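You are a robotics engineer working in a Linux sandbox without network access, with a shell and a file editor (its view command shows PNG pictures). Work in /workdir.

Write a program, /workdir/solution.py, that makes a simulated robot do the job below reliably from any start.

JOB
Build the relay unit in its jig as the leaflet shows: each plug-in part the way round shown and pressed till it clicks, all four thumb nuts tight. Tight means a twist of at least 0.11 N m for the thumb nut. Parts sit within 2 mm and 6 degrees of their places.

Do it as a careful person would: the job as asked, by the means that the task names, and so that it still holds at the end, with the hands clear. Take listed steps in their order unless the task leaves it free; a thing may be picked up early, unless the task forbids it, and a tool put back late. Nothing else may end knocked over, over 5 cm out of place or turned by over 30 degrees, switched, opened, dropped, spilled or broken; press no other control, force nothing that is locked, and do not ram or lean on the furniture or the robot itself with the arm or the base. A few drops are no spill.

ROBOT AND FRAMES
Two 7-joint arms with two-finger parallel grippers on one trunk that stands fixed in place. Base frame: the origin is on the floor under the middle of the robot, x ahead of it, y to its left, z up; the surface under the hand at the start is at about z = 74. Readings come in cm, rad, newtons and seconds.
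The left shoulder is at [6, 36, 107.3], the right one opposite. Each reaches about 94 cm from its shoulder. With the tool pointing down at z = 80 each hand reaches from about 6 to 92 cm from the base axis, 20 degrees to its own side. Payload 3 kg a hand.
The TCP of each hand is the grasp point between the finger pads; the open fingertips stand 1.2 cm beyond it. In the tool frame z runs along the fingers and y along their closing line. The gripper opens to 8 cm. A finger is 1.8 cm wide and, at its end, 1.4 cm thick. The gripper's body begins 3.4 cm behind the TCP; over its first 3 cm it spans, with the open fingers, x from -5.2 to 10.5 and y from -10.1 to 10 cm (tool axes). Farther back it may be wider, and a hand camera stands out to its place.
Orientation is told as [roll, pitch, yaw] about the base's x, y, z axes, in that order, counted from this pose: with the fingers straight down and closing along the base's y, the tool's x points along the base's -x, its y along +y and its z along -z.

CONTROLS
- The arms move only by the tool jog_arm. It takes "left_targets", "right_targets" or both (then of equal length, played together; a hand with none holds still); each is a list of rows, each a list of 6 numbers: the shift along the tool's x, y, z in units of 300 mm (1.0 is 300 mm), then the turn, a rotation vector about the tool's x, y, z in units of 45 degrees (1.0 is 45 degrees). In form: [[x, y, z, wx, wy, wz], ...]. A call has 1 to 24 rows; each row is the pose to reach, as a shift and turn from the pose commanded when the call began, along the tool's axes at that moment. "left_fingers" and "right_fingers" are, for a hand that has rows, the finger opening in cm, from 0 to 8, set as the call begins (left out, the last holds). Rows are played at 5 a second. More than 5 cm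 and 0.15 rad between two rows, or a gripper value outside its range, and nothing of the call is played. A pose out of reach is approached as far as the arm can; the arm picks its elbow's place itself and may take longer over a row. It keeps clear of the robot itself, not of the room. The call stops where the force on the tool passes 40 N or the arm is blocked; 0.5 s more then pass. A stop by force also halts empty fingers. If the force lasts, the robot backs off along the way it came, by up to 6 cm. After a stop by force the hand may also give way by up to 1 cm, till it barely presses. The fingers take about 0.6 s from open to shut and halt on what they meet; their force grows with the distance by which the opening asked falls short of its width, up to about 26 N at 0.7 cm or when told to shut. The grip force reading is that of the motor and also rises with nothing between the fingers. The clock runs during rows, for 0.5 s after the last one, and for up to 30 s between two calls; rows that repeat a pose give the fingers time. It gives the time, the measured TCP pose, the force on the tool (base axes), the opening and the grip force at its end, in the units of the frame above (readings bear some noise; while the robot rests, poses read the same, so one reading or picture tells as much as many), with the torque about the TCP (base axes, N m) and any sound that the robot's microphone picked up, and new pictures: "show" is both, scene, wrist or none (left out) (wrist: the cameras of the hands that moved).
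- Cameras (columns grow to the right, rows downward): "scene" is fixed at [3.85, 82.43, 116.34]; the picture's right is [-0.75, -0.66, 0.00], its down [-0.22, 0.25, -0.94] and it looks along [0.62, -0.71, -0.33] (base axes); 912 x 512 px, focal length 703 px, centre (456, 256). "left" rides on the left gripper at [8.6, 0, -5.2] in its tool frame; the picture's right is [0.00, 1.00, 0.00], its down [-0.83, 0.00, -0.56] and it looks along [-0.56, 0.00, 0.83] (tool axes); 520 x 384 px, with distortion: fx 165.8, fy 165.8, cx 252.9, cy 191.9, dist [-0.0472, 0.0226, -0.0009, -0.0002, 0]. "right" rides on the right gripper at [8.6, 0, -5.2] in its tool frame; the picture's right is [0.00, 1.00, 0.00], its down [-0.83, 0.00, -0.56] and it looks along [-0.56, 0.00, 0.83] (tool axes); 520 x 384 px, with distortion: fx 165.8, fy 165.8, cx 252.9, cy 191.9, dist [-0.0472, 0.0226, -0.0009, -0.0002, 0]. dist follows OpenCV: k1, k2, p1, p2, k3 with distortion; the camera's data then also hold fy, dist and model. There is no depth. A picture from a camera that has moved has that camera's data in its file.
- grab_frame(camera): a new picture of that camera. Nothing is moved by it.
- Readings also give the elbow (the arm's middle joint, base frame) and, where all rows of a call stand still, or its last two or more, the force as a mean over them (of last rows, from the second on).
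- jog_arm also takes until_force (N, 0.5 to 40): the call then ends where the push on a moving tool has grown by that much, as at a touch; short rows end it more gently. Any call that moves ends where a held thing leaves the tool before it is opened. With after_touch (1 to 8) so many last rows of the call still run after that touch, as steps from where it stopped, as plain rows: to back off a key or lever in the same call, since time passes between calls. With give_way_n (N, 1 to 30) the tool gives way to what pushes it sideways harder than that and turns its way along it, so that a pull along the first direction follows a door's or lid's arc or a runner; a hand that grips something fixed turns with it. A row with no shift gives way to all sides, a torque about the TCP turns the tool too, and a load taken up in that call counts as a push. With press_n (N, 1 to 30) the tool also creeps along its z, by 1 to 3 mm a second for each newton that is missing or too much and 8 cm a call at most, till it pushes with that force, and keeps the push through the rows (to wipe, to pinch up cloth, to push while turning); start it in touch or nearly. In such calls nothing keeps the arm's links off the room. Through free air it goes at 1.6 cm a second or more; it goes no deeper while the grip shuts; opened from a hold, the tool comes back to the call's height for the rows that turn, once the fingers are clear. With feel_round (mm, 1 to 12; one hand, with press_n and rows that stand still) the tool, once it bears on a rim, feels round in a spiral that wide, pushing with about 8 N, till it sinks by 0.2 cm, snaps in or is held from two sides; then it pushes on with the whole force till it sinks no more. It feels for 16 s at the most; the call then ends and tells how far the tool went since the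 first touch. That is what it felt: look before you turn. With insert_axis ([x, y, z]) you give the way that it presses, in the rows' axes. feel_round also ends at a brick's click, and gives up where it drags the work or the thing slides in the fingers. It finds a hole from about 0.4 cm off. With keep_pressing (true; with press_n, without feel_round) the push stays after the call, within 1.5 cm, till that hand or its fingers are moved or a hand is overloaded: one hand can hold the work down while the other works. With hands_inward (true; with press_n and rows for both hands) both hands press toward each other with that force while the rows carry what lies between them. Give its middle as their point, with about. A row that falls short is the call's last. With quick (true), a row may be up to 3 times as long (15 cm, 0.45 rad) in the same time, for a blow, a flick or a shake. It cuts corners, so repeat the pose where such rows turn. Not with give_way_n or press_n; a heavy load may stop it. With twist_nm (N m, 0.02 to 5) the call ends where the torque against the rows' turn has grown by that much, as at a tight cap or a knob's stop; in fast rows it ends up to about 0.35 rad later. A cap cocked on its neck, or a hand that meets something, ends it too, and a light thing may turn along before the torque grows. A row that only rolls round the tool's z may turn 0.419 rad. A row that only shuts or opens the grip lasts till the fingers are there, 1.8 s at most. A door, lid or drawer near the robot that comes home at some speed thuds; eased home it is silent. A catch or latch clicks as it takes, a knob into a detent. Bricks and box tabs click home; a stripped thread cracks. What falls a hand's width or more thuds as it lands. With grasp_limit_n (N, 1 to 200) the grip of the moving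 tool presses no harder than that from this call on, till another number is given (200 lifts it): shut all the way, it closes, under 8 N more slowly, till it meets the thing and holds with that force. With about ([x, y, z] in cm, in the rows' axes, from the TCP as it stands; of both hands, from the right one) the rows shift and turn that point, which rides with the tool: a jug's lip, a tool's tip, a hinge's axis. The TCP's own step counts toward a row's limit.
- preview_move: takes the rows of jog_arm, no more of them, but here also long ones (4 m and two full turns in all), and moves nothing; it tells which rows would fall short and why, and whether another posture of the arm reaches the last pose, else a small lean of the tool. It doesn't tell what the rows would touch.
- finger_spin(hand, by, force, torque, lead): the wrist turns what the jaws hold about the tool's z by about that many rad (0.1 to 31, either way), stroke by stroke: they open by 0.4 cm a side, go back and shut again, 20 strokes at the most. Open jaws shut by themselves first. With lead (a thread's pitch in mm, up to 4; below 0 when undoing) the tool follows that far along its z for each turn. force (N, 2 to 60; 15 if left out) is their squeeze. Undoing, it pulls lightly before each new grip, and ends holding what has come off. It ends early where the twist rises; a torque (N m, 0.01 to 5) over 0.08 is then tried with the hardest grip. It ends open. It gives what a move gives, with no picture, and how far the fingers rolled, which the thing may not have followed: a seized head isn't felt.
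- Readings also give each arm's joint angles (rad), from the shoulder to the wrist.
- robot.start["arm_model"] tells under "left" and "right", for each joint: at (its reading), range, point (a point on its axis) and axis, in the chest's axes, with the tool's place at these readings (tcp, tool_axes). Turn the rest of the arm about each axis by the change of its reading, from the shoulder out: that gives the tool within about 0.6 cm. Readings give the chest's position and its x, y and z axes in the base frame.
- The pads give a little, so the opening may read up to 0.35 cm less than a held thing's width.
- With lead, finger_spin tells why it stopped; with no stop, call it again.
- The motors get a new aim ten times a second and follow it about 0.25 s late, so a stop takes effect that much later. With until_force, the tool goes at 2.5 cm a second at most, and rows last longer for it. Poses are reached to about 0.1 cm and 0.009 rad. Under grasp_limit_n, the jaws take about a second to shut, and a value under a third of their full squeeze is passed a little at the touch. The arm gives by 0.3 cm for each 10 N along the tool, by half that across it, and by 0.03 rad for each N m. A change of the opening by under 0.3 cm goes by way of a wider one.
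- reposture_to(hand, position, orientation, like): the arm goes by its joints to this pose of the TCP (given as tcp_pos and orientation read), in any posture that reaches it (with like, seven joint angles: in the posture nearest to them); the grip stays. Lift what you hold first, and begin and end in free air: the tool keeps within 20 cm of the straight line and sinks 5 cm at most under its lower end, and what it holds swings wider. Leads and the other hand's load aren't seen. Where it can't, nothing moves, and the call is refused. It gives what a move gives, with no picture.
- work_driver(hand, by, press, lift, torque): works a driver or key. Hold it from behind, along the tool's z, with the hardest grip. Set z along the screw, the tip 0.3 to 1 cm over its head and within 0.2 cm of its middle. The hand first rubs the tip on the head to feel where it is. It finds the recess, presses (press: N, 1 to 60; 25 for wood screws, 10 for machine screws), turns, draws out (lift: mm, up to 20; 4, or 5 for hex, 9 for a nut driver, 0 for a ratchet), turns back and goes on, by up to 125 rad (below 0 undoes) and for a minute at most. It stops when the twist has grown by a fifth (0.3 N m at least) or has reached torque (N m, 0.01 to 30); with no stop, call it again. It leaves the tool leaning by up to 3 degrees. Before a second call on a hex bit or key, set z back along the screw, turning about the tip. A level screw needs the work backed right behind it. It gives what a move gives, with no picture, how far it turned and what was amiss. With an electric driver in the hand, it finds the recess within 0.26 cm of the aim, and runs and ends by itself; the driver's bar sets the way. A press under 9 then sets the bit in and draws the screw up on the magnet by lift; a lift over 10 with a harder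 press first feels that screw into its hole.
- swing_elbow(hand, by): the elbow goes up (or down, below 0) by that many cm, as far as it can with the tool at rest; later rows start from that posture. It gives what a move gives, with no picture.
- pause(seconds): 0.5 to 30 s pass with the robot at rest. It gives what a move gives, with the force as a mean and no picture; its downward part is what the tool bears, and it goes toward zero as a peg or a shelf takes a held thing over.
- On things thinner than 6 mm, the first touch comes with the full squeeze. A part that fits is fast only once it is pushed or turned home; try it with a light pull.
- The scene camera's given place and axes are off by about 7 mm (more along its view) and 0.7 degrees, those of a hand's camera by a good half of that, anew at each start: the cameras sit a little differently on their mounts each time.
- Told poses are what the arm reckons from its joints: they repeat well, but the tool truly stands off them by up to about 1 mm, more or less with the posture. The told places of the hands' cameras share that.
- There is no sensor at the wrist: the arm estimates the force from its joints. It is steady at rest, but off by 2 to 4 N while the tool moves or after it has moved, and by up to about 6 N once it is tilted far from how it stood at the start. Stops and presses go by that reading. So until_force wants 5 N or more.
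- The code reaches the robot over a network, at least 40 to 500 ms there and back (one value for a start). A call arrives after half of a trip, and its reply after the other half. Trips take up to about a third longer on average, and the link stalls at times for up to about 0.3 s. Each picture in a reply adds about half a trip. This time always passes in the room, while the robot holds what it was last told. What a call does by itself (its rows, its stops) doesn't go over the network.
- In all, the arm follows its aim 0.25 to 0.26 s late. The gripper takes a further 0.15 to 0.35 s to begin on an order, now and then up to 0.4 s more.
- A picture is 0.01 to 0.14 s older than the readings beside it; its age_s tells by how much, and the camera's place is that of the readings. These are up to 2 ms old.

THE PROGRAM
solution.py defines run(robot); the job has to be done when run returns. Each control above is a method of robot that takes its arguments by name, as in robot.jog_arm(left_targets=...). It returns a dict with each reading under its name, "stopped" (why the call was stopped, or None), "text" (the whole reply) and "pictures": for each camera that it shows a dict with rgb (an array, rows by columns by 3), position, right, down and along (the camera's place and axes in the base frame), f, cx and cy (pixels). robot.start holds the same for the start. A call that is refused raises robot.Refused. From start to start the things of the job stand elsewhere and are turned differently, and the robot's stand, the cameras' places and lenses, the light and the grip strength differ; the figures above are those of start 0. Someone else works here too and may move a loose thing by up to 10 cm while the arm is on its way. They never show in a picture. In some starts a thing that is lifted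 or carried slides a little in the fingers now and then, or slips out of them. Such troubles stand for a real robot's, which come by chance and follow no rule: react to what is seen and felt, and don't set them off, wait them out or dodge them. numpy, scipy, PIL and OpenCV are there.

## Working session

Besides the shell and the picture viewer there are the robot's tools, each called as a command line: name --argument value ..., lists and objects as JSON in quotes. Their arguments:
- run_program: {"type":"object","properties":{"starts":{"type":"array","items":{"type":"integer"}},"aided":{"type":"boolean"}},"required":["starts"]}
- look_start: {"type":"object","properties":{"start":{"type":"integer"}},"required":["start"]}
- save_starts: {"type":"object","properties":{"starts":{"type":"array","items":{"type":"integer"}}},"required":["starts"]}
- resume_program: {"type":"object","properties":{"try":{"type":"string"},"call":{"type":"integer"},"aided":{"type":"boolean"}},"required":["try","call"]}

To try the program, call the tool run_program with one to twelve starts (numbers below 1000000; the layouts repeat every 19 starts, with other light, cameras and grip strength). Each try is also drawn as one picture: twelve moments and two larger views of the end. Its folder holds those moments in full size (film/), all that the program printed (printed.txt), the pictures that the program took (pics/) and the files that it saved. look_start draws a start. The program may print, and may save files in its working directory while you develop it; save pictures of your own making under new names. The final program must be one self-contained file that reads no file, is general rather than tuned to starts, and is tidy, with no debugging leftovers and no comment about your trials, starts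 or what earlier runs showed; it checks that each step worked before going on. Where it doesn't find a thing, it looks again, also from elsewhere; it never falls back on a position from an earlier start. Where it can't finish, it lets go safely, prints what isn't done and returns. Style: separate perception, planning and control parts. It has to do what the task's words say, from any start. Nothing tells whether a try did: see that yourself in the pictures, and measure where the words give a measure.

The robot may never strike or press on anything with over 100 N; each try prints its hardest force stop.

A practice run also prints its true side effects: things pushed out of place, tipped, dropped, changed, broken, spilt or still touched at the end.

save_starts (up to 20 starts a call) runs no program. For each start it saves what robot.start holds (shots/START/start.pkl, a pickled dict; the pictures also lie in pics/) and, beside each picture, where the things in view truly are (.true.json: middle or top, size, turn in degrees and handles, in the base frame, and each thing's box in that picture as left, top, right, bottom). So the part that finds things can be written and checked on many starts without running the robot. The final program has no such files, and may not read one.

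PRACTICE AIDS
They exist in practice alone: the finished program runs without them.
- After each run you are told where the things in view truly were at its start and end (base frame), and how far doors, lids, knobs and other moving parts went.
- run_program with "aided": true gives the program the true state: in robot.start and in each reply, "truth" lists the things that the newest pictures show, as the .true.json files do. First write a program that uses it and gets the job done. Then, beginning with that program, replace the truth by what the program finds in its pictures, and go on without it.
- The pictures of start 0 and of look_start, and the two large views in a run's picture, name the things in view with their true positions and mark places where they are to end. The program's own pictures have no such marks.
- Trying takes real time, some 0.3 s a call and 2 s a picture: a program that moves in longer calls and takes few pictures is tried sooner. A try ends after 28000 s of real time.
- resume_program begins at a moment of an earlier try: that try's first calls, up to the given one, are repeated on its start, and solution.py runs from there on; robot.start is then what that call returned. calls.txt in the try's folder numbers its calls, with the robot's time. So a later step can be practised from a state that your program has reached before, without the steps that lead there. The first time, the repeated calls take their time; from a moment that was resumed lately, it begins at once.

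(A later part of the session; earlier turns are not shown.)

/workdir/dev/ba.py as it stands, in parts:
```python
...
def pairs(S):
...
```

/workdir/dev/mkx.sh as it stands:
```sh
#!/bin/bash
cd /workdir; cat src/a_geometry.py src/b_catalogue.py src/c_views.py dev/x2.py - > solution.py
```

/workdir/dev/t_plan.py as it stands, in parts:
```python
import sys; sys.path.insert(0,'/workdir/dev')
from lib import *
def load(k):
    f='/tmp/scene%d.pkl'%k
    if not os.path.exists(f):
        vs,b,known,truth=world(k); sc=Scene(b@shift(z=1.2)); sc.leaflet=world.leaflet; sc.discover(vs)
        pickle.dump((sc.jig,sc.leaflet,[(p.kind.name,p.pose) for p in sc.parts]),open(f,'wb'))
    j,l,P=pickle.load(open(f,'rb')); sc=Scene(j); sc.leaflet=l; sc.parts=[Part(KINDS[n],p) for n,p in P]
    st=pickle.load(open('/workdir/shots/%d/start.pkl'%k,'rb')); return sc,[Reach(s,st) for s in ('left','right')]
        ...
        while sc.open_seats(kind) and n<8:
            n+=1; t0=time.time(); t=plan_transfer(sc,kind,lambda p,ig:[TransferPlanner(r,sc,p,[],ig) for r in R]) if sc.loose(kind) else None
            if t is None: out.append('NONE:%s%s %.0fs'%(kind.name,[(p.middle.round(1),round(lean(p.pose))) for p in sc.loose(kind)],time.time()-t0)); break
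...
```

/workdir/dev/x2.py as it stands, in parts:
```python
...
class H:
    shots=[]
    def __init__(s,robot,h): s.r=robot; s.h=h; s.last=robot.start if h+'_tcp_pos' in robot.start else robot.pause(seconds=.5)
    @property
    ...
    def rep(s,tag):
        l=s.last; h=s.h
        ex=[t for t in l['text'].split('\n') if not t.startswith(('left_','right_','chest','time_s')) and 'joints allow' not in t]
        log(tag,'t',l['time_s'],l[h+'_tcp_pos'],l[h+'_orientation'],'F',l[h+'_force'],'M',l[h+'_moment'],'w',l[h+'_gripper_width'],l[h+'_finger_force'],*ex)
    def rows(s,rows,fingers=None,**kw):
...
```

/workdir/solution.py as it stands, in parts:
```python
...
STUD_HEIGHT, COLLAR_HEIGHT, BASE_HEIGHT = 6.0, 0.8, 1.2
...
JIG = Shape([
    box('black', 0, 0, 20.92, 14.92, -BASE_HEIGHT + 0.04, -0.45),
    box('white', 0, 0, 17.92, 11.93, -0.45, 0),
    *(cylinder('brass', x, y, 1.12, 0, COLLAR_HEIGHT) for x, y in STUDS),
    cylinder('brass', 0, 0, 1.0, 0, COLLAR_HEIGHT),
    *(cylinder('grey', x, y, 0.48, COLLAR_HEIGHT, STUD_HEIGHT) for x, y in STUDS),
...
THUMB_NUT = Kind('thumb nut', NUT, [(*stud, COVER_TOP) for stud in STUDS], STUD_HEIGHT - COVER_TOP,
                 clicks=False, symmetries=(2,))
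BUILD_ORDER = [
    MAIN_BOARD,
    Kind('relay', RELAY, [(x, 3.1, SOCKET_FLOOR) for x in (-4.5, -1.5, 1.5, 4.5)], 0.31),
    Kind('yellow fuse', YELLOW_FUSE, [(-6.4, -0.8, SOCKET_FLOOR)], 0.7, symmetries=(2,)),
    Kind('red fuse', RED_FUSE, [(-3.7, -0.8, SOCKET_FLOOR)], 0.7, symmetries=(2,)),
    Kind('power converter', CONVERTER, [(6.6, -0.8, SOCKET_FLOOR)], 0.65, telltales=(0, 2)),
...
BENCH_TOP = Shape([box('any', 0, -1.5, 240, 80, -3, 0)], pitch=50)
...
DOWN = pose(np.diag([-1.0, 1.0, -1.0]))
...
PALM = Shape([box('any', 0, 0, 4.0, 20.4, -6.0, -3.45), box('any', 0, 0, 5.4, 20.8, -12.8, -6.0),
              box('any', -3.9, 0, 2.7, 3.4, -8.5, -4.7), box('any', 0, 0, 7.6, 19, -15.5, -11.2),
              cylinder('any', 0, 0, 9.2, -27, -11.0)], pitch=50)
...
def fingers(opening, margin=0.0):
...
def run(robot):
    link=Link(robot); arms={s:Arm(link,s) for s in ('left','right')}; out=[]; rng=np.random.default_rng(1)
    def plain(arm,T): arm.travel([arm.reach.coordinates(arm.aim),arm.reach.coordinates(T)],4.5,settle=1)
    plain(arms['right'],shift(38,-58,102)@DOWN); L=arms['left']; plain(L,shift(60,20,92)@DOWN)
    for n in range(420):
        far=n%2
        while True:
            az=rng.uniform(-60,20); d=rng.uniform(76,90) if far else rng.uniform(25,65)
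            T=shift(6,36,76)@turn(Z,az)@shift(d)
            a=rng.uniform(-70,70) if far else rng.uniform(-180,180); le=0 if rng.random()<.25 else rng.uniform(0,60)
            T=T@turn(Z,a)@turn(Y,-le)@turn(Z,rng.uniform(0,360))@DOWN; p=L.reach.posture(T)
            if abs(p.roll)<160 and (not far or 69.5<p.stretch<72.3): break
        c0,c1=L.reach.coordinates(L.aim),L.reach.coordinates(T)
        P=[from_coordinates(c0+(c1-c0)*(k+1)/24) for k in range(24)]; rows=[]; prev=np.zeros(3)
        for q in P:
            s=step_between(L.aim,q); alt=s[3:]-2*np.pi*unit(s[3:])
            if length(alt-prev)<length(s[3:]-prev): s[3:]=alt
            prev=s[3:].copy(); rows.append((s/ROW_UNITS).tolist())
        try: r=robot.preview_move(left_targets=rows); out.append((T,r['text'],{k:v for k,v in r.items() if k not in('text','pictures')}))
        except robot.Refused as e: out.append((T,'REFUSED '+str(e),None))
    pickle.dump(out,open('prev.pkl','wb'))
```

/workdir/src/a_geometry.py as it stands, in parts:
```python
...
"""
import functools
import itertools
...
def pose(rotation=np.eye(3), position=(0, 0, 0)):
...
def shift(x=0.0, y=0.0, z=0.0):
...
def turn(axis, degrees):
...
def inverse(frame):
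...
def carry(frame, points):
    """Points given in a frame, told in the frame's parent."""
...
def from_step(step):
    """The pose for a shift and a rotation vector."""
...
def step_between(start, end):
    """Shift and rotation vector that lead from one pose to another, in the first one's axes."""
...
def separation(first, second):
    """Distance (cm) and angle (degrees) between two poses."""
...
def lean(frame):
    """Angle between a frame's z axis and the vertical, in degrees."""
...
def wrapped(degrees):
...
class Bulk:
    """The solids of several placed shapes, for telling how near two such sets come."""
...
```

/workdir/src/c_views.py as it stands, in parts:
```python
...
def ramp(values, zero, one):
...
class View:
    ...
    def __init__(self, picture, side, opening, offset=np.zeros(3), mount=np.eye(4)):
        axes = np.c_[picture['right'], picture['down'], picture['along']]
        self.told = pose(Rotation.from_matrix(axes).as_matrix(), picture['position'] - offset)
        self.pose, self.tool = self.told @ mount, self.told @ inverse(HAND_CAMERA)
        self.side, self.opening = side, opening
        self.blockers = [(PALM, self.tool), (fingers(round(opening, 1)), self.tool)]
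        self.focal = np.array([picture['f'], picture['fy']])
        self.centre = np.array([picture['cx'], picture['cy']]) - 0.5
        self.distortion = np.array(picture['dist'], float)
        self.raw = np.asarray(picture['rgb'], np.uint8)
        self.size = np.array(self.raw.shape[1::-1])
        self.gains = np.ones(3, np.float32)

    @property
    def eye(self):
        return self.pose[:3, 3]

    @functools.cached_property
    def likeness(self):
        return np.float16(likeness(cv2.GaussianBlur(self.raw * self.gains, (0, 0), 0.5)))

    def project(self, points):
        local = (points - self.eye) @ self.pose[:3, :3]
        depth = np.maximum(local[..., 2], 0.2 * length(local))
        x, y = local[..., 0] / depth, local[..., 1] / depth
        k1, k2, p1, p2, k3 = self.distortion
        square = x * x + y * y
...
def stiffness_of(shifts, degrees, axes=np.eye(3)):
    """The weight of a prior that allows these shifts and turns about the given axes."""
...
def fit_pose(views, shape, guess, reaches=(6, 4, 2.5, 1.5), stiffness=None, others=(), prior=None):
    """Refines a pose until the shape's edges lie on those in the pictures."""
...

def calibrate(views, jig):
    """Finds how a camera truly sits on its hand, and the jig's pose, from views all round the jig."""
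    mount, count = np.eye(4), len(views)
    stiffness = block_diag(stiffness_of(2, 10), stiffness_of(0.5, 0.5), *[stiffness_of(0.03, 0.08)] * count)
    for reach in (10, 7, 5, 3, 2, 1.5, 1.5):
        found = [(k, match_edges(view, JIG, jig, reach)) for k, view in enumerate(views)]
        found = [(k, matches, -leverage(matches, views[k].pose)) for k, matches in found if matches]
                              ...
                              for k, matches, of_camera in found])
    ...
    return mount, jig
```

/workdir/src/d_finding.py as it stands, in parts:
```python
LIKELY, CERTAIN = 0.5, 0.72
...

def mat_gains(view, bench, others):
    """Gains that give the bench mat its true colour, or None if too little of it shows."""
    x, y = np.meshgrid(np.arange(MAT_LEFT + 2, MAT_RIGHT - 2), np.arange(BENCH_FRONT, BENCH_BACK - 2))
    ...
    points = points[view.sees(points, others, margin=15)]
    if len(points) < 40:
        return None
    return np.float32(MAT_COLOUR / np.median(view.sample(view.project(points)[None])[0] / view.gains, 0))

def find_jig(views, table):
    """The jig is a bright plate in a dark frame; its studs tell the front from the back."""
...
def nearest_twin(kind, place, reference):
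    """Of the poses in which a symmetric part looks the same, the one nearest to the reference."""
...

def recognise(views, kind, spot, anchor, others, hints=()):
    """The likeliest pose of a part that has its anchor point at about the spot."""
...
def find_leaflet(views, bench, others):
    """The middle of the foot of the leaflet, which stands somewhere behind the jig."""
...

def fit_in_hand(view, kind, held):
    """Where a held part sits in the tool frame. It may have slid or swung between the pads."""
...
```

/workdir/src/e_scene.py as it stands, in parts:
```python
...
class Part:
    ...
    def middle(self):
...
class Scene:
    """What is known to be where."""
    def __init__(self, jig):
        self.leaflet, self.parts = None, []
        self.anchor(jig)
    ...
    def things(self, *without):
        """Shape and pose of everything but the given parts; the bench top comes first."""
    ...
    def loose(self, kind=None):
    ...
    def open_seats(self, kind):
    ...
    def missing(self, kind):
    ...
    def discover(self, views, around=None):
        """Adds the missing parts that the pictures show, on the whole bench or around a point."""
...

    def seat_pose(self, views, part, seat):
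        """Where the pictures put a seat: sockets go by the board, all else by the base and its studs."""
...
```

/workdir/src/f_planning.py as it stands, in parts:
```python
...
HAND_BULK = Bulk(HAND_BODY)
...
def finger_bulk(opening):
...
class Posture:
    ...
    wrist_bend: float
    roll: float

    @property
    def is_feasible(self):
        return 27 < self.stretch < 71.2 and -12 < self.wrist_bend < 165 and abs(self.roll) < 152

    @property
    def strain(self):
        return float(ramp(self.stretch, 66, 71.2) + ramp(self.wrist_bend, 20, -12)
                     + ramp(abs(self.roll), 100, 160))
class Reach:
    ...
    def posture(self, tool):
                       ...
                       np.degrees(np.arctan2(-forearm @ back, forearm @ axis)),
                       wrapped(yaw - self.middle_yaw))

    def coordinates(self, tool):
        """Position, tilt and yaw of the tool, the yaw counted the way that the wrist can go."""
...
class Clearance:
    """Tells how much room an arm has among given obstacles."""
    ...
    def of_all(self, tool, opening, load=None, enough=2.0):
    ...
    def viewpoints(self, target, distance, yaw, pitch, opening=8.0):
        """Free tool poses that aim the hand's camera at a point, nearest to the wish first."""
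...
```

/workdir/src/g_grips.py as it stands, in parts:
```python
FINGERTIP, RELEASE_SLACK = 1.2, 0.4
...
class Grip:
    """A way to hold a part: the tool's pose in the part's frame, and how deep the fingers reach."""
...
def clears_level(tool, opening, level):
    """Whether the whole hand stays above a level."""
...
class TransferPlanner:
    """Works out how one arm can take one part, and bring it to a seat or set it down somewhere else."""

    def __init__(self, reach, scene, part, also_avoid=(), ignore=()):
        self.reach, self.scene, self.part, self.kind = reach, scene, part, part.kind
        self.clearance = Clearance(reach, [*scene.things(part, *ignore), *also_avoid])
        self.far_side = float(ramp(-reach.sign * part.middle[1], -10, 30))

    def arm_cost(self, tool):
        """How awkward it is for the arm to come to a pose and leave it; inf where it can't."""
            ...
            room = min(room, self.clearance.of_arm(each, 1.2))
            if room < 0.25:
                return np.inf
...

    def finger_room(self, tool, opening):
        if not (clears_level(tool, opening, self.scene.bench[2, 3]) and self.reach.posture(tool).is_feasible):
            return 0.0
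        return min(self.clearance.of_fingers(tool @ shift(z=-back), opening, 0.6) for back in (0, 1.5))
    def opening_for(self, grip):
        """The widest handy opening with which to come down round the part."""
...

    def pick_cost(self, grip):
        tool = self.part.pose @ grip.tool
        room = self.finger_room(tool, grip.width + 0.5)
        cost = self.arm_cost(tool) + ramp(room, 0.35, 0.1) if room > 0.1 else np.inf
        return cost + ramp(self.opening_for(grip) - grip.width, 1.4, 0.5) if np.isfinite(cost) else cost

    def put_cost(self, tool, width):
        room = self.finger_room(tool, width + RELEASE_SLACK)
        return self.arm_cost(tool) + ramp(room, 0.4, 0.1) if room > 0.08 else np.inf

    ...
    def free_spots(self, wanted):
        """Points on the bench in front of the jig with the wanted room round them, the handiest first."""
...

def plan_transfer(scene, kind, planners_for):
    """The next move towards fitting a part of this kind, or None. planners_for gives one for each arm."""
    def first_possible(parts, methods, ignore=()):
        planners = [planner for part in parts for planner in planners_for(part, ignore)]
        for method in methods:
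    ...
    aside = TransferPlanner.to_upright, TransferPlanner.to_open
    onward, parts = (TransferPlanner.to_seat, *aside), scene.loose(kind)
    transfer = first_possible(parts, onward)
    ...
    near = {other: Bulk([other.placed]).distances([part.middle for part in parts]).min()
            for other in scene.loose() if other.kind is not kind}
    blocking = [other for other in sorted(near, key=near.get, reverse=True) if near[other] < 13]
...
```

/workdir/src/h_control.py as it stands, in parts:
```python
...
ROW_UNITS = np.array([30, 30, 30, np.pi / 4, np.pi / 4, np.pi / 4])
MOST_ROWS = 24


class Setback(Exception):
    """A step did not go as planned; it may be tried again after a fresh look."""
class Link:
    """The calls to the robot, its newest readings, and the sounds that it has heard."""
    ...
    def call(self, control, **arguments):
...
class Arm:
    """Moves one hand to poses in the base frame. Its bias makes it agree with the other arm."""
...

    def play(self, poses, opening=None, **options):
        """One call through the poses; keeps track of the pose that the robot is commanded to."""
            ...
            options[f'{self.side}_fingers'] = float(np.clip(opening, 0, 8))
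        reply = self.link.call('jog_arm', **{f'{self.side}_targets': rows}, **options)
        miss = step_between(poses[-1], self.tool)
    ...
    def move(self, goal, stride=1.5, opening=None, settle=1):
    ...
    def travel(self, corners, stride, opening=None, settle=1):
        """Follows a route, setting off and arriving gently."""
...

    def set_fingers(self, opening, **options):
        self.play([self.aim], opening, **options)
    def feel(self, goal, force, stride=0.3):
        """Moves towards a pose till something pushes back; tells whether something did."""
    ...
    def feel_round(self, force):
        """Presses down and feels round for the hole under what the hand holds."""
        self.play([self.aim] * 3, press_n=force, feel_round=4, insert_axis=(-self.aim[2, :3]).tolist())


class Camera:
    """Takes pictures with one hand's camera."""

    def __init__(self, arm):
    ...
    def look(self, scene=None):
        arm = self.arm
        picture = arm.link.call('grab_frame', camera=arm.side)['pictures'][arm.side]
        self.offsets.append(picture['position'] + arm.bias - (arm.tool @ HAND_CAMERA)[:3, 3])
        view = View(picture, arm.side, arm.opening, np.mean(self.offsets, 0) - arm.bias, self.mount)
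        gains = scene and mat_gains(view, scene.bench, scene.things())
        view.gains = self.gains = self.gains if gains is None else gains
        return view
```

```bash
cd /workdir && cat > /tmp/d4.py <<'E'
import sys; sys.path.insert(0,'/workdir/dev')
from t_plan import *
sc,R=load(1); D=pickle.load(open('runs/012_start1/prev.pkl','rb')); ok=[]
for T,t,_ in D:
    p=R[0].posture(T); v=np.array([p.stretch,p.wrist_bend,p.roll,180-lean(T)])
    if 'every' in t: ok.append(v)
    else: print(v.round(1),t[t.find('('):][:90])
ok=np.array(ok); print(np.sort(ok[:,0])[-30:].round(1)); print(np.sort(ok[:,1])[:30].round(0))
E
python3 /tmp/d4.py | cut -c1-300
```

```text
[ 43.1  41.9 -49.1  56.5] (row 23: joint 5 at its end (1 is at the shoulder); short by 1.1 cm and 0.052 rad; no clea
[  28.1   49.8 -105.5   49.5] (row 24: the arm would meet the robot's body; short by 2.0 cm and 1.536 rad; no clear post
[  35.6   46.8 -103.2   53.6] (row 23: joint 5 at its end (1 is at the shoulder); short by 0.7 cm and 0.192 rad; no clea
[ 72.3  35.  -50.3  30.2] (row 24: the arm is stretched; short by 0.4 cm and 0.017 rad; no clear posture reaches the
[ 72.2  69.5 123.6   0. ] (row 24: the arm is stretched; short by 0.3 cm and 0.017 rad; no clear posture reaches the
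[35.3 57.2 89.9 55.5] (row 23: the arm would meet the robot's body; short by 0.5 cm and 0.017 rad; no clear post
[ 72.3  58.1 115.9  10.8] (row 24: the arm is stretched; short by 0.4 cm and 0.0 rad; no clear posture reaches the l
[72.3 63.2 47.7  7.7] (row 24: the arm is stretched; short by 0.5 cm and 0.0 rad; no clear posture reaches the l
[  33.4    4.3 -158.9   13.6] (row 22: the arm would meet the robot's body; short by 1.1 cm and 4.957 rad; another postu
[ 72.3  69.5 -96.8   0. ] (row 24: the arm is stretched; short by 0.5 cm and 0.017 rad; no clear posture reaches the
[ 72.3  68.2 -84.    1.2] (row 24: the arm is stretched; short by 0.4 cm and 0.017 rad; no clear posture reaches the
[ 72.3  18.1 -63.4  53.7] (row 24: the arm is stretched; short by 0.4 cm and 0.035 rad; no clear posture reaches the
[  72.3   13.8 -156.4   45.7] (row 24: joint 2 at its end (1 is at the shoulder); short by 0.6 cm and 0.035 rad; no clea
[ 74.9 118.4  78.3  49. ] (row 22: the arm is stretched; short by 0.4 cm and 0.017 rad; no clear posture reaches the
[71.8 71.8 71.8 71.9 71.9 71.9 71.9 71.9 72.  72.  72.  72.  72.  72.  72.  72.1 72.1 72.1 72.1 72.1 72.1 72.1 72.1 72.1 72.2 72.2 72.2 72.2 72.2 72.3]
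[-19. -18. -15. -11. -10.  -9.  -9.  -9.  -8.  -8.  -8.  -8.  -7.  -7.  -7.  -6.  -6.  -5.  -5.  -4.  -3.  -3.  -3.  -2.  -2.  -2.  -2.  -2.  -1.  -1.]
```

```bash
cd /workdir && grep -rh -i -E "rolled|twist|spin" runs/00*/log.txt runs/00*/printed.txt runs/00*/calls.txt | cut -c1-420 | head -20; grep -n -i -B3 -A10 "finger_spin" dev/x2.py | head -60
```

```text
spin t 270.7 [55.66, -18.84, 82.3] [0.003, -0.002, 0.04] F [-1.1, 1.1, -0.6] M [0.13, -0.05, -0.08] w 3.12 0.2 fingers rolled: 12.497 strokes: 6
spin t 322.3 [55.65, -18.86, 82.12] [0.009, -0.007, 0.096] F [-2.8, 2.5, -0.2] M [0.08, -0.35, 0.1] w 2.92 0.0 fingers rolled: 12.497 strokes: 6
spin t 373.9 [55.66, -18.88, 81.93] [0.007, -0.005, 0.15] F [-0.3, 1.5, 0.5] M [0.06, 0.0, -0.1] w 2.92 0.0 fingers rolled: 12.497 strokes: 6
spin t 389.8 [55.64, -18.88, 81.9] [0.009, -0.013, 0.009] F [-1.6, 0.4, -1.2] M [0.23, -0.21, 0.01] w 2.95 0.1 fingers rolled: 1.082 strokes: 2 stopped: the twist at the wrist rose to the torque asked for
{'stopped': 'the twist at the wrist rose to the torque asked for', 'time_s': 389.8, 'chest position': [-0.01, 0.0, 107.31], 'chest axes': [[1.0, 0.0, 0.0], [0.0, 1.0, 0.0], [0.0, 0.0, 1.0]], 'fingers rolled': 1.082, 'strokes': 2, 'pictures': {}}
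136 270.7 s finger_spin
138 322.3 s finger_spin
140 373.9 s finger_spin
142 389.8 s finger_spin
```

```bash
cd /workdir && python3 - <<'E'
s=open('src/f_planning.py').read()
s=s.replace("""    roll: float

    @property
    def is_feasible(self):
        return 27 < self.stretch < 71.2 and -12 < self.wrist_bend < 165 and abs(self.roll) < 152""","""    roll: float
    slant: float

    @property
    def is_feasible(self):
        nearest = 28 + 18 * ramp(self.slant, 20, 48)
        return nearest < self.stretch < 71.4 and -12 < self.wrist_bend < 165 and abs(self.roll) < 152""")
s=s.replace("wrapped(yaw - self.middle_yaw))","wrapped(yaw - self.middle_yaw), 180 - lean(tool))")
s=s.replace("ramp(self.stretch, 66, 71.2)","ramp(self.stretch, 66, 71.4)")
open('src/f_planning.py','w').write(s)
s=open('src/g_grips.py').read()
s=s.replace("def __init__(self, reach, scene, part, also_avoid=(), ignore=()):","def __init__(self, reach, scene, part, ignore=()):")
s=s.replace("Clearance(reach, [*scene.things(part, *ignore), *also_avoid])","Clearance(reach, scene.things(part, *ignore))")
s=s.replace('''def plan_transfer(scene, kind, planners_for):
    """The next move towards fitting a part of this kind, or None. planners_for gives one for each arm."""''','''def plan_transfer(scene, reaches, parts):
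    """The next move towards fitting one of these loose parts, or None."""''')
s=s.replace("""    def first_possible(parts, methods, ignore=()):
        planners = [planner for part in parts for planner in planners_for(part, ignore)]""","""    def first_possible(movers, methods, ignore=()):
        planners = [TransferPlanner(reach, scene, part, ignore) for part in movers for reach in reaches]""")
s=s.replace("onward, parts = (TransferPlanner.to_seat, *aside), scene.loose(kind)","onward = TransferPlanner.to_seat, *aside")
s=s.replace("for other in scene.loose() if other.kind is not kind}","for other in scene.loose() if other not in parts}")
open('src/g_grips.py','w').write(s)
s=open('dev/t_plan.py').read()
s=s.replace("plan_transfer(sc,kind,lambda p,ig:[TransferPlanner(r,sc,p,[],ig) for r in R])","plan_transfer(sc,R,sc.loose(kind))")
open('dev/t_plan.py','w').write(s)
E
cat > src/i_skills.py <<'E'


CLUTTER_HEIGHT = 5.3


def rest_pose(arm):
    return shift(38, 58 * arm.reach.sign, 102) @ DOWN


class Hand:
    """An arm and its camera at work in the scene, keeping clear of what is in it."""

    def __init__(self, camera, scene):
        self.arm, self.camera, self.scene = camera.arm, camera, scene
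        self.part, self.held = None, None

    def clearance(self, *more):
        return Clearance(self.arm.reach, [*self.scene.things(self.part), *more])

    def route(self, goal, opening, low=False):
        """A free way to a pose; unless low, it also passes over loose parts that are not known."""
        load = self.part and Bulk([(self.part.kind.shape, self.held)])
        points = np.vstack([bulk.points for bulk in (HAND_BULK, finger_bulk(round(opening, 1)), load) if bulk])
        droop = -min((points @ tool[2, :3]).min() for tool in (self.arm.aim, goal))
        height = 0 if low else self.scene.bench[2, 3] + CLUTTER_HEIGHT + droop
        return self.clearance().route(self.arm.aim, goal, opening, load, height)

    def go(self, goal, opening=None, low=False, settle=3):
        route = self.route(goal, opening or self.arm.opening, low)
        if route is None:
            raise Setback(f'the {self.arm.side} hand finds no free way')
        stride = 4.5 if self.part is None else 1.8 if self.part.kind.is_plate else 3.0
        self.arm.travel(route, stride, opening, settle)

    def park(self):
        if separation(self.arm.aim, rest_pose(self.arm))[0] > 2:
            self.go(rest_pose(self.arm), settle=1)

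    def look(self):
        return self.camera.look(self.scene)

    def look_at(self, point, distance, yaw, pitch):
        """A picture of a point from about the wished direction, or None if the camera can't get there."""
        clutter = BENCH_TOP, self.scene.bench @ shift(z=CLUTTER_HEIGHT - 1)
        for tool in itertools.islice(self.clearance(clutter).viewpoints(point, distance, yaw, pitch), 5):
            route = self.route(tool, 8.0)
            if route:
                self.arm.travel(route, 4.5, 8.0, settle=3)
                return self.look()
        return None

    def aim_for(self, tool, view):
        """The command that brings the tool to a pose, allowing for how far it stood off at the picture."""
        return tool @ inverse(view.tool) @ self.arm.aim

    def holds(self):
        return self.arm.opening > 0.3

    def look_at_load(self):
        """Takes a picture and finds in it how the part sits in the fingers."""
        if not self.holds():
            raise Setback(f'the {self.part.kind.name} slipped out of the fingers')
        view = self.look()
        fit = fit_in_hand(view, self.part.kind, self.held)
        self.held = fit.pose if fit.support > 0.4 else self.held
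        self.part.pose = view.tool @ self.held
        return view

    def let_go(self, depth=1.5):
        """Opens just enough to free the part, and draws back from it."""
        arm = self.arm
        if self.part:
            self.part.pose, self.part = arm.tool @ self.held, None
        arm.set_fingers(arm.opening + RELEASE_SLACK + 0.05)
        arm.move(arm.aim @ shift(z=-depth - 2), 1.0, settle=2)


class Handling:
    """Carries out one transfer, and checks each of its steps."""

    def __init__(self, hand, transfer):
        self.hand, self.arm, self.scene, self.transfer = hand, hand.arm, hand.scene, transfer
        self.part, self.kind, self.origin = transfer.part, transfer.part.kind, transfer.part.pose

    def planner(self):
        return TransferPlanner(self.arm.reach, self.scene, self.part)

    def run(self):
        self.pick(self.close_look())
        if self.transfer.seat is None:
            self.set_down(self.transfer.goal)
        else:
            self.fit()

    def close_look(self):
        """Hovers over the part and makes sure of its pose. Gives the picture taken from there."""
        hand, part, grip = self.hand, self.part, self.transfer.grip
        opening, clearance = self.planner().opening_for(grip), hand.clearance()
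        hover = part.pose @ grip.tool @ shift(z=-grip.depth - 2)
        sides = [shift(z=3) @ hover @ shift(*offset)
                 for offset in ((-7, 0, 0), (-3, 6, 0), (-3, -6, 0), (0, 6, -4), (0, -6, -4), (-5, 0, -5))]
        sides = [tool for tool in sides if clearance.of_all(tool, opening) > 1.0]
        views = []
        for tool in (*sides[:1 if lean(part.pose) < 3 else 3], hover):
            hand.go(tool, opening, low=bool(views))
            views.append(hand.look())
        if not self.scene.confirm(views, part):
            raise Setback(f'the {self.kind.name} is no longer where it was')
        distance, angle = separation(self.origin @ grip.tool, part.pose @ grip.tool)
        if distance > 1.0 or angle > 12 or not np.isfinite(self.planner().pick_cost(grip, slack=0.08)):
            raise Setback(f'the {self.kind.name} lies otherwise than it seemed')
        self.origin = part.pose
        return views[-1]

    def pick(self, view):
        hand, arm, grip = self.hand, self.arm, self.transfer.grip
        target = hand.aim_for(self.part.pose @ grip.tool, view)
        arm.move(target @ shift(z=-grip.depth - 0.6), opening=self.planner().opening_for(grip))
        if arm.feel(target, 8) and separation(arm.tool, target)[0] > 0.25:
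            arm.move(target @ shift(z=-grip.depth - 2))
            raise Setback(f'the fingers met something beside the {self.kind.name}')
        arm.set_fingers(0)
        if not hand.holds() or abs(arm.opening + 0.08 - grip.width) > 0.35:
            arm.set_fingers(max(arm.opening, grip.width))
            hand.let_go(grip.depth)
            raise Setback(f'the fingers did not close squarely on the {self.kind.name}')
        miss = step_between(arm.tool, self.part.pose @ grip.tool)
        hand.part, hand.held = self.part, from_step(miss * [1, 0, 1, 0, 1, 0]) @ inverse(grip.tool)
        self.lift()

    def lift(self):
        """Lifts the part straight up, and right off the studs if it is among them."""
        jig, bulk = self.scene.jig, Bulk([(self.kind.shape, self.hand.held)])
        rise = jig[2, 3] + STUD_HEIGHT + 0.7 - carry(self.arm.tool, bulk.points)[:, 2].min()
        is_over_jig = (abs(carry(inverse(jig), self.arm.tool[:3, 3])[:2]) < JIG.high[:2]).all()
        self.arm.move(shift(z=max(rise, 2) if is_over_jig else 3.5) @ self.arm.aim, 0.9)

    def set_down(self, goal):
        hand, arm = self.hand, self.arm
        hand.go(shift(z=2.5) @ goal @ inverse(hand.held))
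        target = goal @ inverse(hand.held)
        view = hand.look_at_load()
        if np.isfinite(self.planner().put_cost(goal @ inverse(hand.held), arm.opening, slack=0.08)):
            target = goal @ inverse(hand.held)
        lowest = Bulk([(self.kind.shape, target @ hand.held)]).low[2]
        target = hand.aim_for(shift(z=max(self.scene.bench[2, 3] - lowest, 0)) @ target, view)
        arm.move(shift(z=0.6) @ target, 1.0)
        arm.feel(shift(z=-0.08) @ target, 5, 0.12)
        hand.let_go(self.transfer.grip.depth)

    def line_up(self):
        """Brings the part to just above its socket or stud. Gives the seat's pose and the command for it."""
        hand, part = self.hand, self.part
        for height in (0.5, 0.25):
            view = hand.look_at_load()
            goal = nearest_twin(self.kind, self.scene.seat_pose([view], part, self.transfer.seat), part.pose)
            tool = goal @ inverse(hand.held)
            if not np.isfinite(self.planner().put_cost(tool, self.arm.opening, slack=0.2)):
                raise Setback(f'the {self.kind.name} has slid too far in the fingers')
            target = hand.aim_for(tool, view)
            above = shift(z=self.arm.aim[2, 3] - target[2, 3]) @ target
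            if separation(above, self.arm.aim)[0] > 0.3:
                self.arm.move(above, 1.0)
            self.arm.move(shift(z=self.kind.entry + height) @ target, 1.0, settle=2)
        return goal, target

    def height_over(self, goal):
        return (self.arm.tool @ self.hand.held)[2, 3] - goal[2, 3]

    def press_home(self, goal, target):
        """Pushes the part down into its seat; tells whether it got there."""
        arm, sounds = self.arm, self.arm.link.sounds
        sounds.clear()

        def is_home():
            return any('snap' in sound or 'click' in sound for sound in sounds) if self.kind.clicks \
                else self.height_over(goal) < 0.2

        arm.feel(shift(z=max(self.kind.entry - 1.2, -0.5)) @ target, 6, 0.15)
        if self.kind.entry - 1.0 > self.height_over(goal) > 0.2:
            arm.feel(shift(z=-0.3) @ target, 7)
        if not is_home():
            arm.feel_round(18 if self.kind.clicks else 5)
        return is_home()

    def screw_down(self, goal, target):
        """Sets the nut on its stud and turns it till it is tight; tells whether it found the stud."""
        arm, hand = self.arm, self.hand
        arm.feel(target, 5, 0.12)
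        if self.height_over(goal) > self.kind.entry - 0.1:
            arm.feel_round(4)
        hand.part, self.part.pose = None, goal
        is_tight = any(arm.spin(18) for _ in range(4))
        hand.let_go(self.transfer.grip.depth)
        return is_tight

    def fit(self):
        hand, part, kind = self.hand, self.part, self.kind
        hover = shift(z=kind.entry + (2.8 if kind.clicks else 2)) @ self.transfer.goal
        hand.go(hover @ inverse(hand.held))
        for _ in range(3):
            goal, target = self.line_up()
            if kind is THUMB_NUT:
                if not self.screw_down(goal, target):
                    raise Setback('the thumb nut did not get tight')
                break
            if self.press_home(goal, target):
                hand.let_go(self.transfer.grip.depth)
                break
            self.arm.move(shift(z=hover[2, 3] - goal[2, 3]) @ target, 0.7, settle=2)
        else:
            raise Setback(f'the {kind.name} does not go into its seat')
        part.pose = goal
        self.scene.check_seated(hand.look(), part, self.transfer.seat)

    def recover(self):
        """After a setback: stands a part that is still held on the bench, or notes where it was lost."""
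        hand = self.hand
        if hand.part is None:
            return
        self.arm.set_fingers(0)
        if not hand.holds():
            self.part.pose, hand.part = self.arm.tool @ hand.held, None
            self.scene.lose(self.part)
            return
        self.lift()
        planner, grip = self.planner(), Grip(inverse(hand.held), self.arm.opening, self.transfer.grip.depth, 0)
        goals = [planner.set_down(planner.free_spots(self.kind.shape.radius + 4), grip, pose(rest[:3, :3]))[1]
                 for rest in (shift(), self.origin, DOWN @ hand.held)]
        self.set_down(next((goal for goal in goals if goal is not None), self.origin))
E
cat > src/j_job.py <<'E'


# =============================================================================================
# The job
# =============================================================================================

TABLE_HEIGHT = 74.0
OVERVIEWS = [shift(56, 10, 106) @ turn(Y, 15) @ DOWN, shift(60, -4, 104) @ turn(Y, 22) @ DOWN,
             shift(58, 22, 110) @ turn(Z, -30) @ turn(Y, 10) @ DOWN]
# For the right hand, and mirrored for the left: point on the bench, distance, yaw and pitch of the tool.
JIG_SHOTS = [(0, 0, 22, 0, -5), (0, 4, 22, 130, 20), (0, 3, 22, -50, 25)]
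BENCH_SHOTS = [(8, -22, 26, 40, 30), (32, -18, 26, 100, 20), (30, 20, 26, 0, 15), (42, 2, 26, 20, 25)]
CLOSER_SHOTS = [(x, y, 19, yaw, 25) for x, ys, yaw in (
    (4, (-28, -14, 0, 12), 70), (18, (26, 12, -4, -20, -32), -20), (32, (-28, -12, 4, 20), 60), (46, (24, 6, -12, -28), 0))
    for y in ys]


class Job:
    """Finds the things, and fits one kind of part after another."""

    def __init__(self, robot):
        link = Link(robot)
        self.cameras = {side: Camera(Arm(link, side)) for side in ('left', 'right')}
        self.scene, self.hands = None, {}

    def hand(self, side):
        """The hand of one side, with the other one out of its way."""
        for other in self.hands.values():
            if other.arm.side != side:
                other.park()
        return self.hands[side]

    def find_workplace(self):
        """Finds the jig and the leaflet from high above. Gives the picture that shows them."""
        camera, other = self.cameras['left'], self.cameras['right'].arm
        other.swing_to(rest_pose(other))
        for tool in OVERVIEWS:
            camera.arm.swing_to(tool)
            view = camera.look()
            fit = find_jig([view], TABLE_HEIGHT)
            if fit.support > LIKELY:
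                self.scene = Scene(fit.pose)
                view.gains = mat_gains(view, self.scene.bench, self.scene.things(), view.gains)
                self.scene.leaflet = find_leaflet([view], self.scene.bench, [])
                self.hands = {side: Hand(each, self.scene) for side, each in self.cameras.items()}
                return view
        raise Setback('the jig is nowhere to be seen')

    def shoot(self, side, shots):
        hand = self.hand(side)
        mirror = -hand.arm.reach.sign
        views = [hand.look_at(carry(self.scene.bench, (mirror * x, y, 1)), distance, mirror * yaw, pitch)
                 for x, y, distance, yaw, pitch in shots]
        return [view for view in views if view]

    def survey(self):
        """Looks over the whole bench, sets both cameras true on the jig, and finds the parts."""
        overview = self.find_workplace()
        views = [overview, *(view for side in self.hands for view in self.shoot(side, JIG_SHOTS + BENCH_SHOTS))]
        jigs = {}
        for side, camera in self.cameras.items():
            camera.mount, jigs[side] = calibrate([view for view in views if view.side == side], self.scene.jig)
        self.scene.anchor(np.mean(list(jigs.values()), 0))
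        for side, camera in self.cameras.items():
            camera.arm.add_bias(self.scene.jig[:3, 3] - jigs[side][:3, 3])
        for view in views:
            view.move_by(self.cameras[view.side].arm.bias)
        self.scene.leaflet = find_leaflet([overview], self.scene.bench, [])
        self.scene.discover(views)

    def look_round(self, point, distance):
        """Pictures of a point on the bench from three sides."""
        hand = self.hand('left' if point[1] > 0 else 'right')
        point = np.r_[point[:2], self.scene.bench[2, 3] + 1]
        views = [hand.look_at(point, distance, -hand.arm.reach.sign * yaw, pitch)
                 for yaw, pitch in ((-30, 10), (30, 32), (110, 10))]
        return [view for view in views if view]

    def search(self, kind):
        """Looks for parts where they were lost and then, if one is needed now, all over the bench."""
        scene = self.scene
        while scene.lost:
            part = scene.lost.pop()
            for distance in (20, 28):
                if scene.missing(part.kind):
                    scene.discover(self.look_round(part.middle, distance), part.middle)
        for shots, side in itertools.product((JIG_SHOTS + BENCH_SHOTS, CLOSER_SHOTS), self.hands):
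            if not scene.loose(kind):
                scene.discover(self.shoot(side, shots))

    def advance(self, kind):
        """Makes one move towards fitting a part of this kind. Tells whether there was one to make."""
        self.search(kind)
        reaches = [hand.arm.reach for hand in self.hands.values()]
        transfer = self.scene.loose(kind) and plan_transfer(self.scene, reaches, self.scene.loose(kind))
        if not transfer:
            for part in self.scene.loose(kind):
                self.scene.lose(part)
            return False
        handling = Handling(self.hand(transfer.side), transfer)
        try:
            handling.run()
        except Setback as setback:
            print(f'Setback: {setback}.')
            for _ in range(3):
                with contextlib.suppress(Setback):
                    handling.recover()
        return True

    def fit_all(self, kind):
        dead_ends = 0
        for _ in range(10 + 6 * len(kind.seats)):
            if self.scene.open_seats(kind) and dead_ends < 3:
                try:
                    dead_ends += not self.advance(kind)
                except Setback as setback:
                    print(f'Setback: {setback}.')
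        if self.scene.open_seats(kind):
            raise Setback(f'a {kind.name} could not be fitted')

    def left_to_do(self):
        counts = {kind.name: len(self.scene.open_seats(kind) if self.scene else kind.seats) for kind in BUILD_ORDER}
        return ', '.join(f'{count} x {name}' for name, count in counts.items() if count)

    def stand_clear(self):
        for hand in self.hands.values():
            with contextlib.suppress(Setback):
                hand.park()


def run(robot):
    job = Job(robot)
    try:
        job.survey()
        for kind in BUILD_ORDER:
            job.fit_all(kind)
        print('The relay unit is built.')
    except Setback as setback:
        print(f'Stopped: {setback}. Not fitted: {job.left_to_do()}.')
    job.stand_clear()
E
python3 - <<'E'
def sub(f,*pairs):
    s=open(f).read()
    for a,b in zip(pairs[::2],pairs[1::2]):
        assert s.count(a)==1,(f,a,s.count(a)); s=s.replace(a,b)
    open(f,'w').write(s)
open('/workdir/dev/ed.py','w').write('''def sub(f,*pairs):
    f=f if '/' in f else __import__('glob').glob('/workdir/src/'+f+'_*.py')[0]
    s=open(f).read()
    for a,b in zip(pairs[::2],pairs[1::2]):
        assert s.count(a)==1,(f,a,s.count(a)); s=s.replace(a,b)
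    open(f,'w').write(s)
''')
sub('src/a_geometry.py','import functools','import contextlib\nimport functools')
sub('src/c_views.py','''    @functools.cached_property
    def likeness(self):''','''    def move_by(self, offset):
        self.pose, self.tool = shift(*offset) @ self.pose, shift(*offset) @ self.tool

    @property
    def blockers(self):
        return [(PALM, self.tool), (fingers(round(self.opening, 1)), self.tool)]

    @functools.cached_property
    def likeness(self):''','''        self.blockers = [(PALM, self.tool), (fingers(round(opening, 1)), self.tool)]\n''','')
sub('src/d_finding.py','''def mat_gains(view, bench, others):
    """Gains that give the bench mat its true colour, or None if too little of it shows."""''','''def mat_gains(view, bench, others, otherwise=None):
    """Gains that give the bench mat its true colour, if enough of it shows."""''','''    if len(points) < 40:
        return None''','''    if len(points) < 40:
        return otherwise''')
sub('src/h_control.py','''        gains = scene and mat_gains(view, scene.bench, scene.things())
        view.gains = self.gains = self.gains if gains is None else gains
''','''        if scene:
            view.gains = self.gains = mat_gains(view, scene.bench, scene.things(), self.gains)
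''','''    def set_fingers(self''','''    def swing_to(self, goal):
        """Goes straight to a pose through air that is known to be free."""
        self.travel([self.reach.coordinates(tool) for tool in (self.aim, goal)], 4.5, settle=3)

    def set_fingers(self''','''    def play(self, poses''','''    def add_bias(self, offset):
        self.bias, self.aim = self.bias + offset, shift(*offset) @ self.aim

    def play(self, poses''','''

class Camera:''','''
    def spin(self, angle):
        """Turns a nut on by up to so many rad; tells whether it got tight."""
        reply = self.link.call('finger_spin', hand=self.side, by=angle, force=15, torque=NUT_TORQUE, lead=THREAD_LEAD)
        self.aim = self.tool
        return 'torque' in (reply['stopped'] or '')


class Camera:''','MOST_ROWS = 24\n','MOST_ROWS = 24\nNUT_TORQUE, THREAD_LEAD = 0.16, 0.8\n')
sub('src/e_scene.py','self.leaflet, self.parts = None, []','self.leaflet, self.parts, self.lost = None, [], []','''    def seat_pose(self''','''    def lose(self, part):
        self.parts.remove(part)
        self.lost.append(part)

    def confirm(self, views, part):
        """Refines a loose part's pose from close pictures, or counts it as lost; tells whether it is there."""
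        anchor = part.kind.shape.solids[part.kind.telltales[0]].centre
        sighting = recognise(views, part.kind, carry(part.pose, anchor), anchor, self.things(part), [part.pose])
        if sighting.quality > LIKELY:
            part.pose = sighting.pose
        else:
            self.lose(part)
        return part in self.parts

    def check_seated(self, view, part, seat):
        others = [each for each in self.things(part) if each[0] is not JIG]
        fit = fit_pose([view], *part.placed, (5, 3, 2, 1.5), stiffness_of(0.15, 2), others)
        part.seat = seat
        part.pose = nearest_twin(part.kind, self.jig @ shift(*seat), part.pose)
        return fit

    def seat_pose(self''')
sub('src/g_grips.py','''    def arm_cost(self, tool):''','''    def arm_cost(self, tool, slack=0.0):''','if room < 0.25:','if room < 0.25 - slack:','''    def finger_room(self, tool, opening):
        if not (clears_level(tool, opening, self.scene.bench[2, 3]) and self.reach.posture(tool).is_feasible):
            return 0.0''','''    def finger_room(self, tool, opening):
        if not (clears_level(tool, opening, self.scene.bench[2, 3] - 0.1) and self.reach.posture(tool).is_feasible):
            return -1.0''','''    def pick_cost(self, grip):''','''    def pick_cost(self, grip, slack=0.0):''','self.arm_cost(tool) + ramp(room, 0.35, 0.1) if room > 0.1 else','self.arm_cost(tool, slack) + ramp(room, 0.35, 0.1) if room > 0.1 - slack else','def put_cost(self, tool, width):','def put_cost(self, tool, width, slack=0.0):','self.arm_cost(tool) + ramp(room, 0.4, 0.1) if room > 0.08 else','self.arm_cost(tool, slack) + ramp(room, 0.4, 0.1) if room > 0.08 - slack else')
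E
cat > dev/hook.py <<'E'


# ---- development hooks
import pickle, time, os, traceback, base64
LOG=open('log.txt','w'); T00=time.time(); STATE=dict(n=0,views=0,t=0)
def log(*a): LOG.write(' '.join(map(str,a))+'\n'); LOG.flush()
_print=print
def print(*a):
    log('!!',*a)
    if not str(a[0]).startswith('Setback'): _print(*a)
np.set_printoptions(precision=2,suppress=True,linewidth=200)
def deg(s): return np.r_[s[:3],np.degrees(s[3:])].round(2)
def wrap(owner,name,after=None,before=None):
    f=owner[name] if isinstance(owner,dict) else getattr(owner,name)
    def g(*a,**k):
        pre=before(*a,**k) if before else None
        r=f(*a,**k)
        if after: after(r,pre,*a,**k)
        return r
    g.__name__=name
    owner.__setitem__(name,g) if isinstance(owner,dict) else setattr(owner,name,g)
def _call(r,pre,link,control,**k):
    STATE['n']+=1
    if r.get('truth'): STATE['truth']=r['truth']
    if control in('grab_frame','preview_move'): return
    s=k.get('hand') or ('left' if 'left_targets' in k else 'right'); STATE['t']=r.get('time_s')
    log('   #%d t%.0f %s %s'%(STATE['n'],r.get('time_s',0),control[:6],s[0]),len(k.get(s+'_targets',())),{a:(round(b,2) if isinstance(b,float) else b) for a,b in k.items() if 'targets' not in a and a not in('hand','insert_axis')} or '',r.get(s+'_tcp_pos'),'F',r.get(s+'_force'),'Mz',r.get(s+'_moment',[0]*3)[2],'w',r.get(s+'_gripper_width'),r.get(s+'_finger_force'),r['stopped'] or '',r.get('heard',''),r.get('fingers rolled',''),*[l for l in r['text'].splitlines() if 'felt' in l or 'reach' in l or 'touch' in l])
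wrap(Link,'call',_call)
os.makedirs('v',exist_ok=True)
def scene_state(sc): return sc and (sc.jig,sc.leaflet,[(p.kind.name,p.pose,p.seat) for p in sc.parts],[(p.kind.name,p.pose,p.seat) for p in sc.lost])
def _look(v,pre,cam,scene=None):
    v.id=STATE['views']; STATE['views']+=1
    pickle.dump((dict(v.__dict__),scene_state(scene),STATE.get('truth')),open('v/%03d.pkl'%v.id,'wb'))
wrap(Camera,'look',_look)
def _adv(job,kind):
    pickle.dump((scene_state(job.scene),{s:(c.mount,c.offsets,c.gains,c.arm.bias,c.arm.aim) for s,c in job.cameras.items()}),open('v/state%d.pkl'%STATE['n'],'wb'))
    log('== %s after call %d, t %.0f real %.0f'%(kind.name,STATE['n'],STATE['t'],time.time()-T00))
wrap(Job,'advance',None,_adv)
def _plan(t,t0,sc,R,parts):
    log('  PLAN',*(('NONE',[(p.middle,round(lean(p.pose))) for p in parts]) if t is None else (t.side,t.part.kind.name,t.part.middle,'lean %.0f'%lean(t.part.pose),'->',t.seat[:2] if t.seat else ('STAGE',t.goal[:2,3],round(lean(t.goal))),'cost %.1f depth %.2f w %.2f'%(t.cost,t.grip.depth,t.grip.width),'tilts',[round(180-lean(q@t.grip.tool)) for q in (t.part.pose,t.goal)])),'%.0fs'%(time.time()-t0))
wrap(globals(),'plan_transfer',_plan,lambda *a:time.time())
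def _rec(s,pre,views,kind,spot,anchor,others,hints=()):
    if len(hints): log('  confirm v',[v.id for v in views],'q%.2f s%.2f'%(s.quality,s.support),deg(step_between(hints[0],s.pose)),carry(s.pose,kind.shape.middle),'lean %.0f'%lean(s.pose))
wrap(globals(),'recognise',_rec)
wrap(globals(),'fit_in_hand',lambda f,pre,v,kind,held,*a:log('  inhand v%d s%.2f'%(v.id,f.support),deg(step_between(shift(),f.pose@inverse(held))),'origin moved',(f.pose-held)[:3,3]))
wrap(Scene,'seat_pose',lambda P,pre,sc,views,part,seat:log('  seat',deg(step_between(sc.jig@shift(*seat),P))))
wrap(Scene,'discover',lambda r,pre,sc,views,around=None:log('  discover',[v.id for v in views],[(p.kind.name,p.middle.round(1).tolist(),round(lean(p.pose))) for p in sc.parts[pre:]],'missing',[k.name for k in BUILD_ORDER if sc.missing(k)]),lambda sc,*a:len(sc.parts))
wrap(Scene,'check_seated',lambda f,pre,sc,v,part,seat:log('  SEATED?',part.kind.name,'v%d'%v.id,f if not isinstance(f,Fit) else ('s%.2f'%f.support,deg(step_between(part.pose,f.pose)))))
wrap(Handling,'press_home',lambda r,pre,h,goal,target:log('  home',r,'at',deg(step_between(goal,h.arm.tool@h.hand.held))))
wrap(globals(),'calibrate',lambda r,pre,*a:log('  cal',deg(step_between(shift(),r[0])),deg(step_between(shift(),r[1]))))
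_run=run
def run(robot):
    try:
        if CONFIG.get('until'): 
            f=Job.fit_all; names=[k.name for k in BUILD_ORDER]
            Job.fit_all=lambda job,kind:f(job,kind) if names.index(kind.name)<=names.index(CONFIG['until']) else None
        if CONFIG.get('state'):
            def survey(job):
                (j,l,P,L),cams=pickle.loads(base64.b64decode(CONFIG['state'])); K={k.name:k for k in BUILD_ORDER}
                sc=job.scene=Scene(j); sc.leaflet=l; sc.parts,sc.lost=([Part(K[n],p,s) for n,p,s in Q] for Q in (P,L)); STATE['n']=CONFIG['call']
                for s,c in job.cameras.items(): c.mount,c.offsets,c.gains,c.arm.bias,c.arm.aim=cams[s]
                job.hands={s:Hand(c,sc) for s,c in job.cameras.items()}
            Job.survey=survey
        _run(robot)
    except Exception:
        log(traceback.format_exc()); raise
    log('END real %.0f'%(time.time()-T00))
E
cat > dev/mk.py <<'E'
"""usage: mk.py [until=KIND] [state=runs/X:call] [extra=file]"""
import sys,glob,base64
c=dict(a.split('=') for a in sys.argv[1:])
if 'state' in c:
    r,n=c['state'].split(':'); c['call']=int(n); c['state']=base64.b64encode(open('/workdir/runs/%s/v/state%s.pkl'%(r,n),'rb').read()).decode()
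s=''.join(open(f).read() for f in sorted(glob.glob('/workdir/src/*.py')))+'\nCONFIG=%r\n'%c+open('/workdir/dev/hook.py').read()+(open(c['extra']).read() if 'extra' in c else '')
compile(s,'solution.py','exec'); open('/workdir/solution.py','w').write(s)
E
python3 dev/mk.py "until=guard cover"
```

```text
(no output)
```

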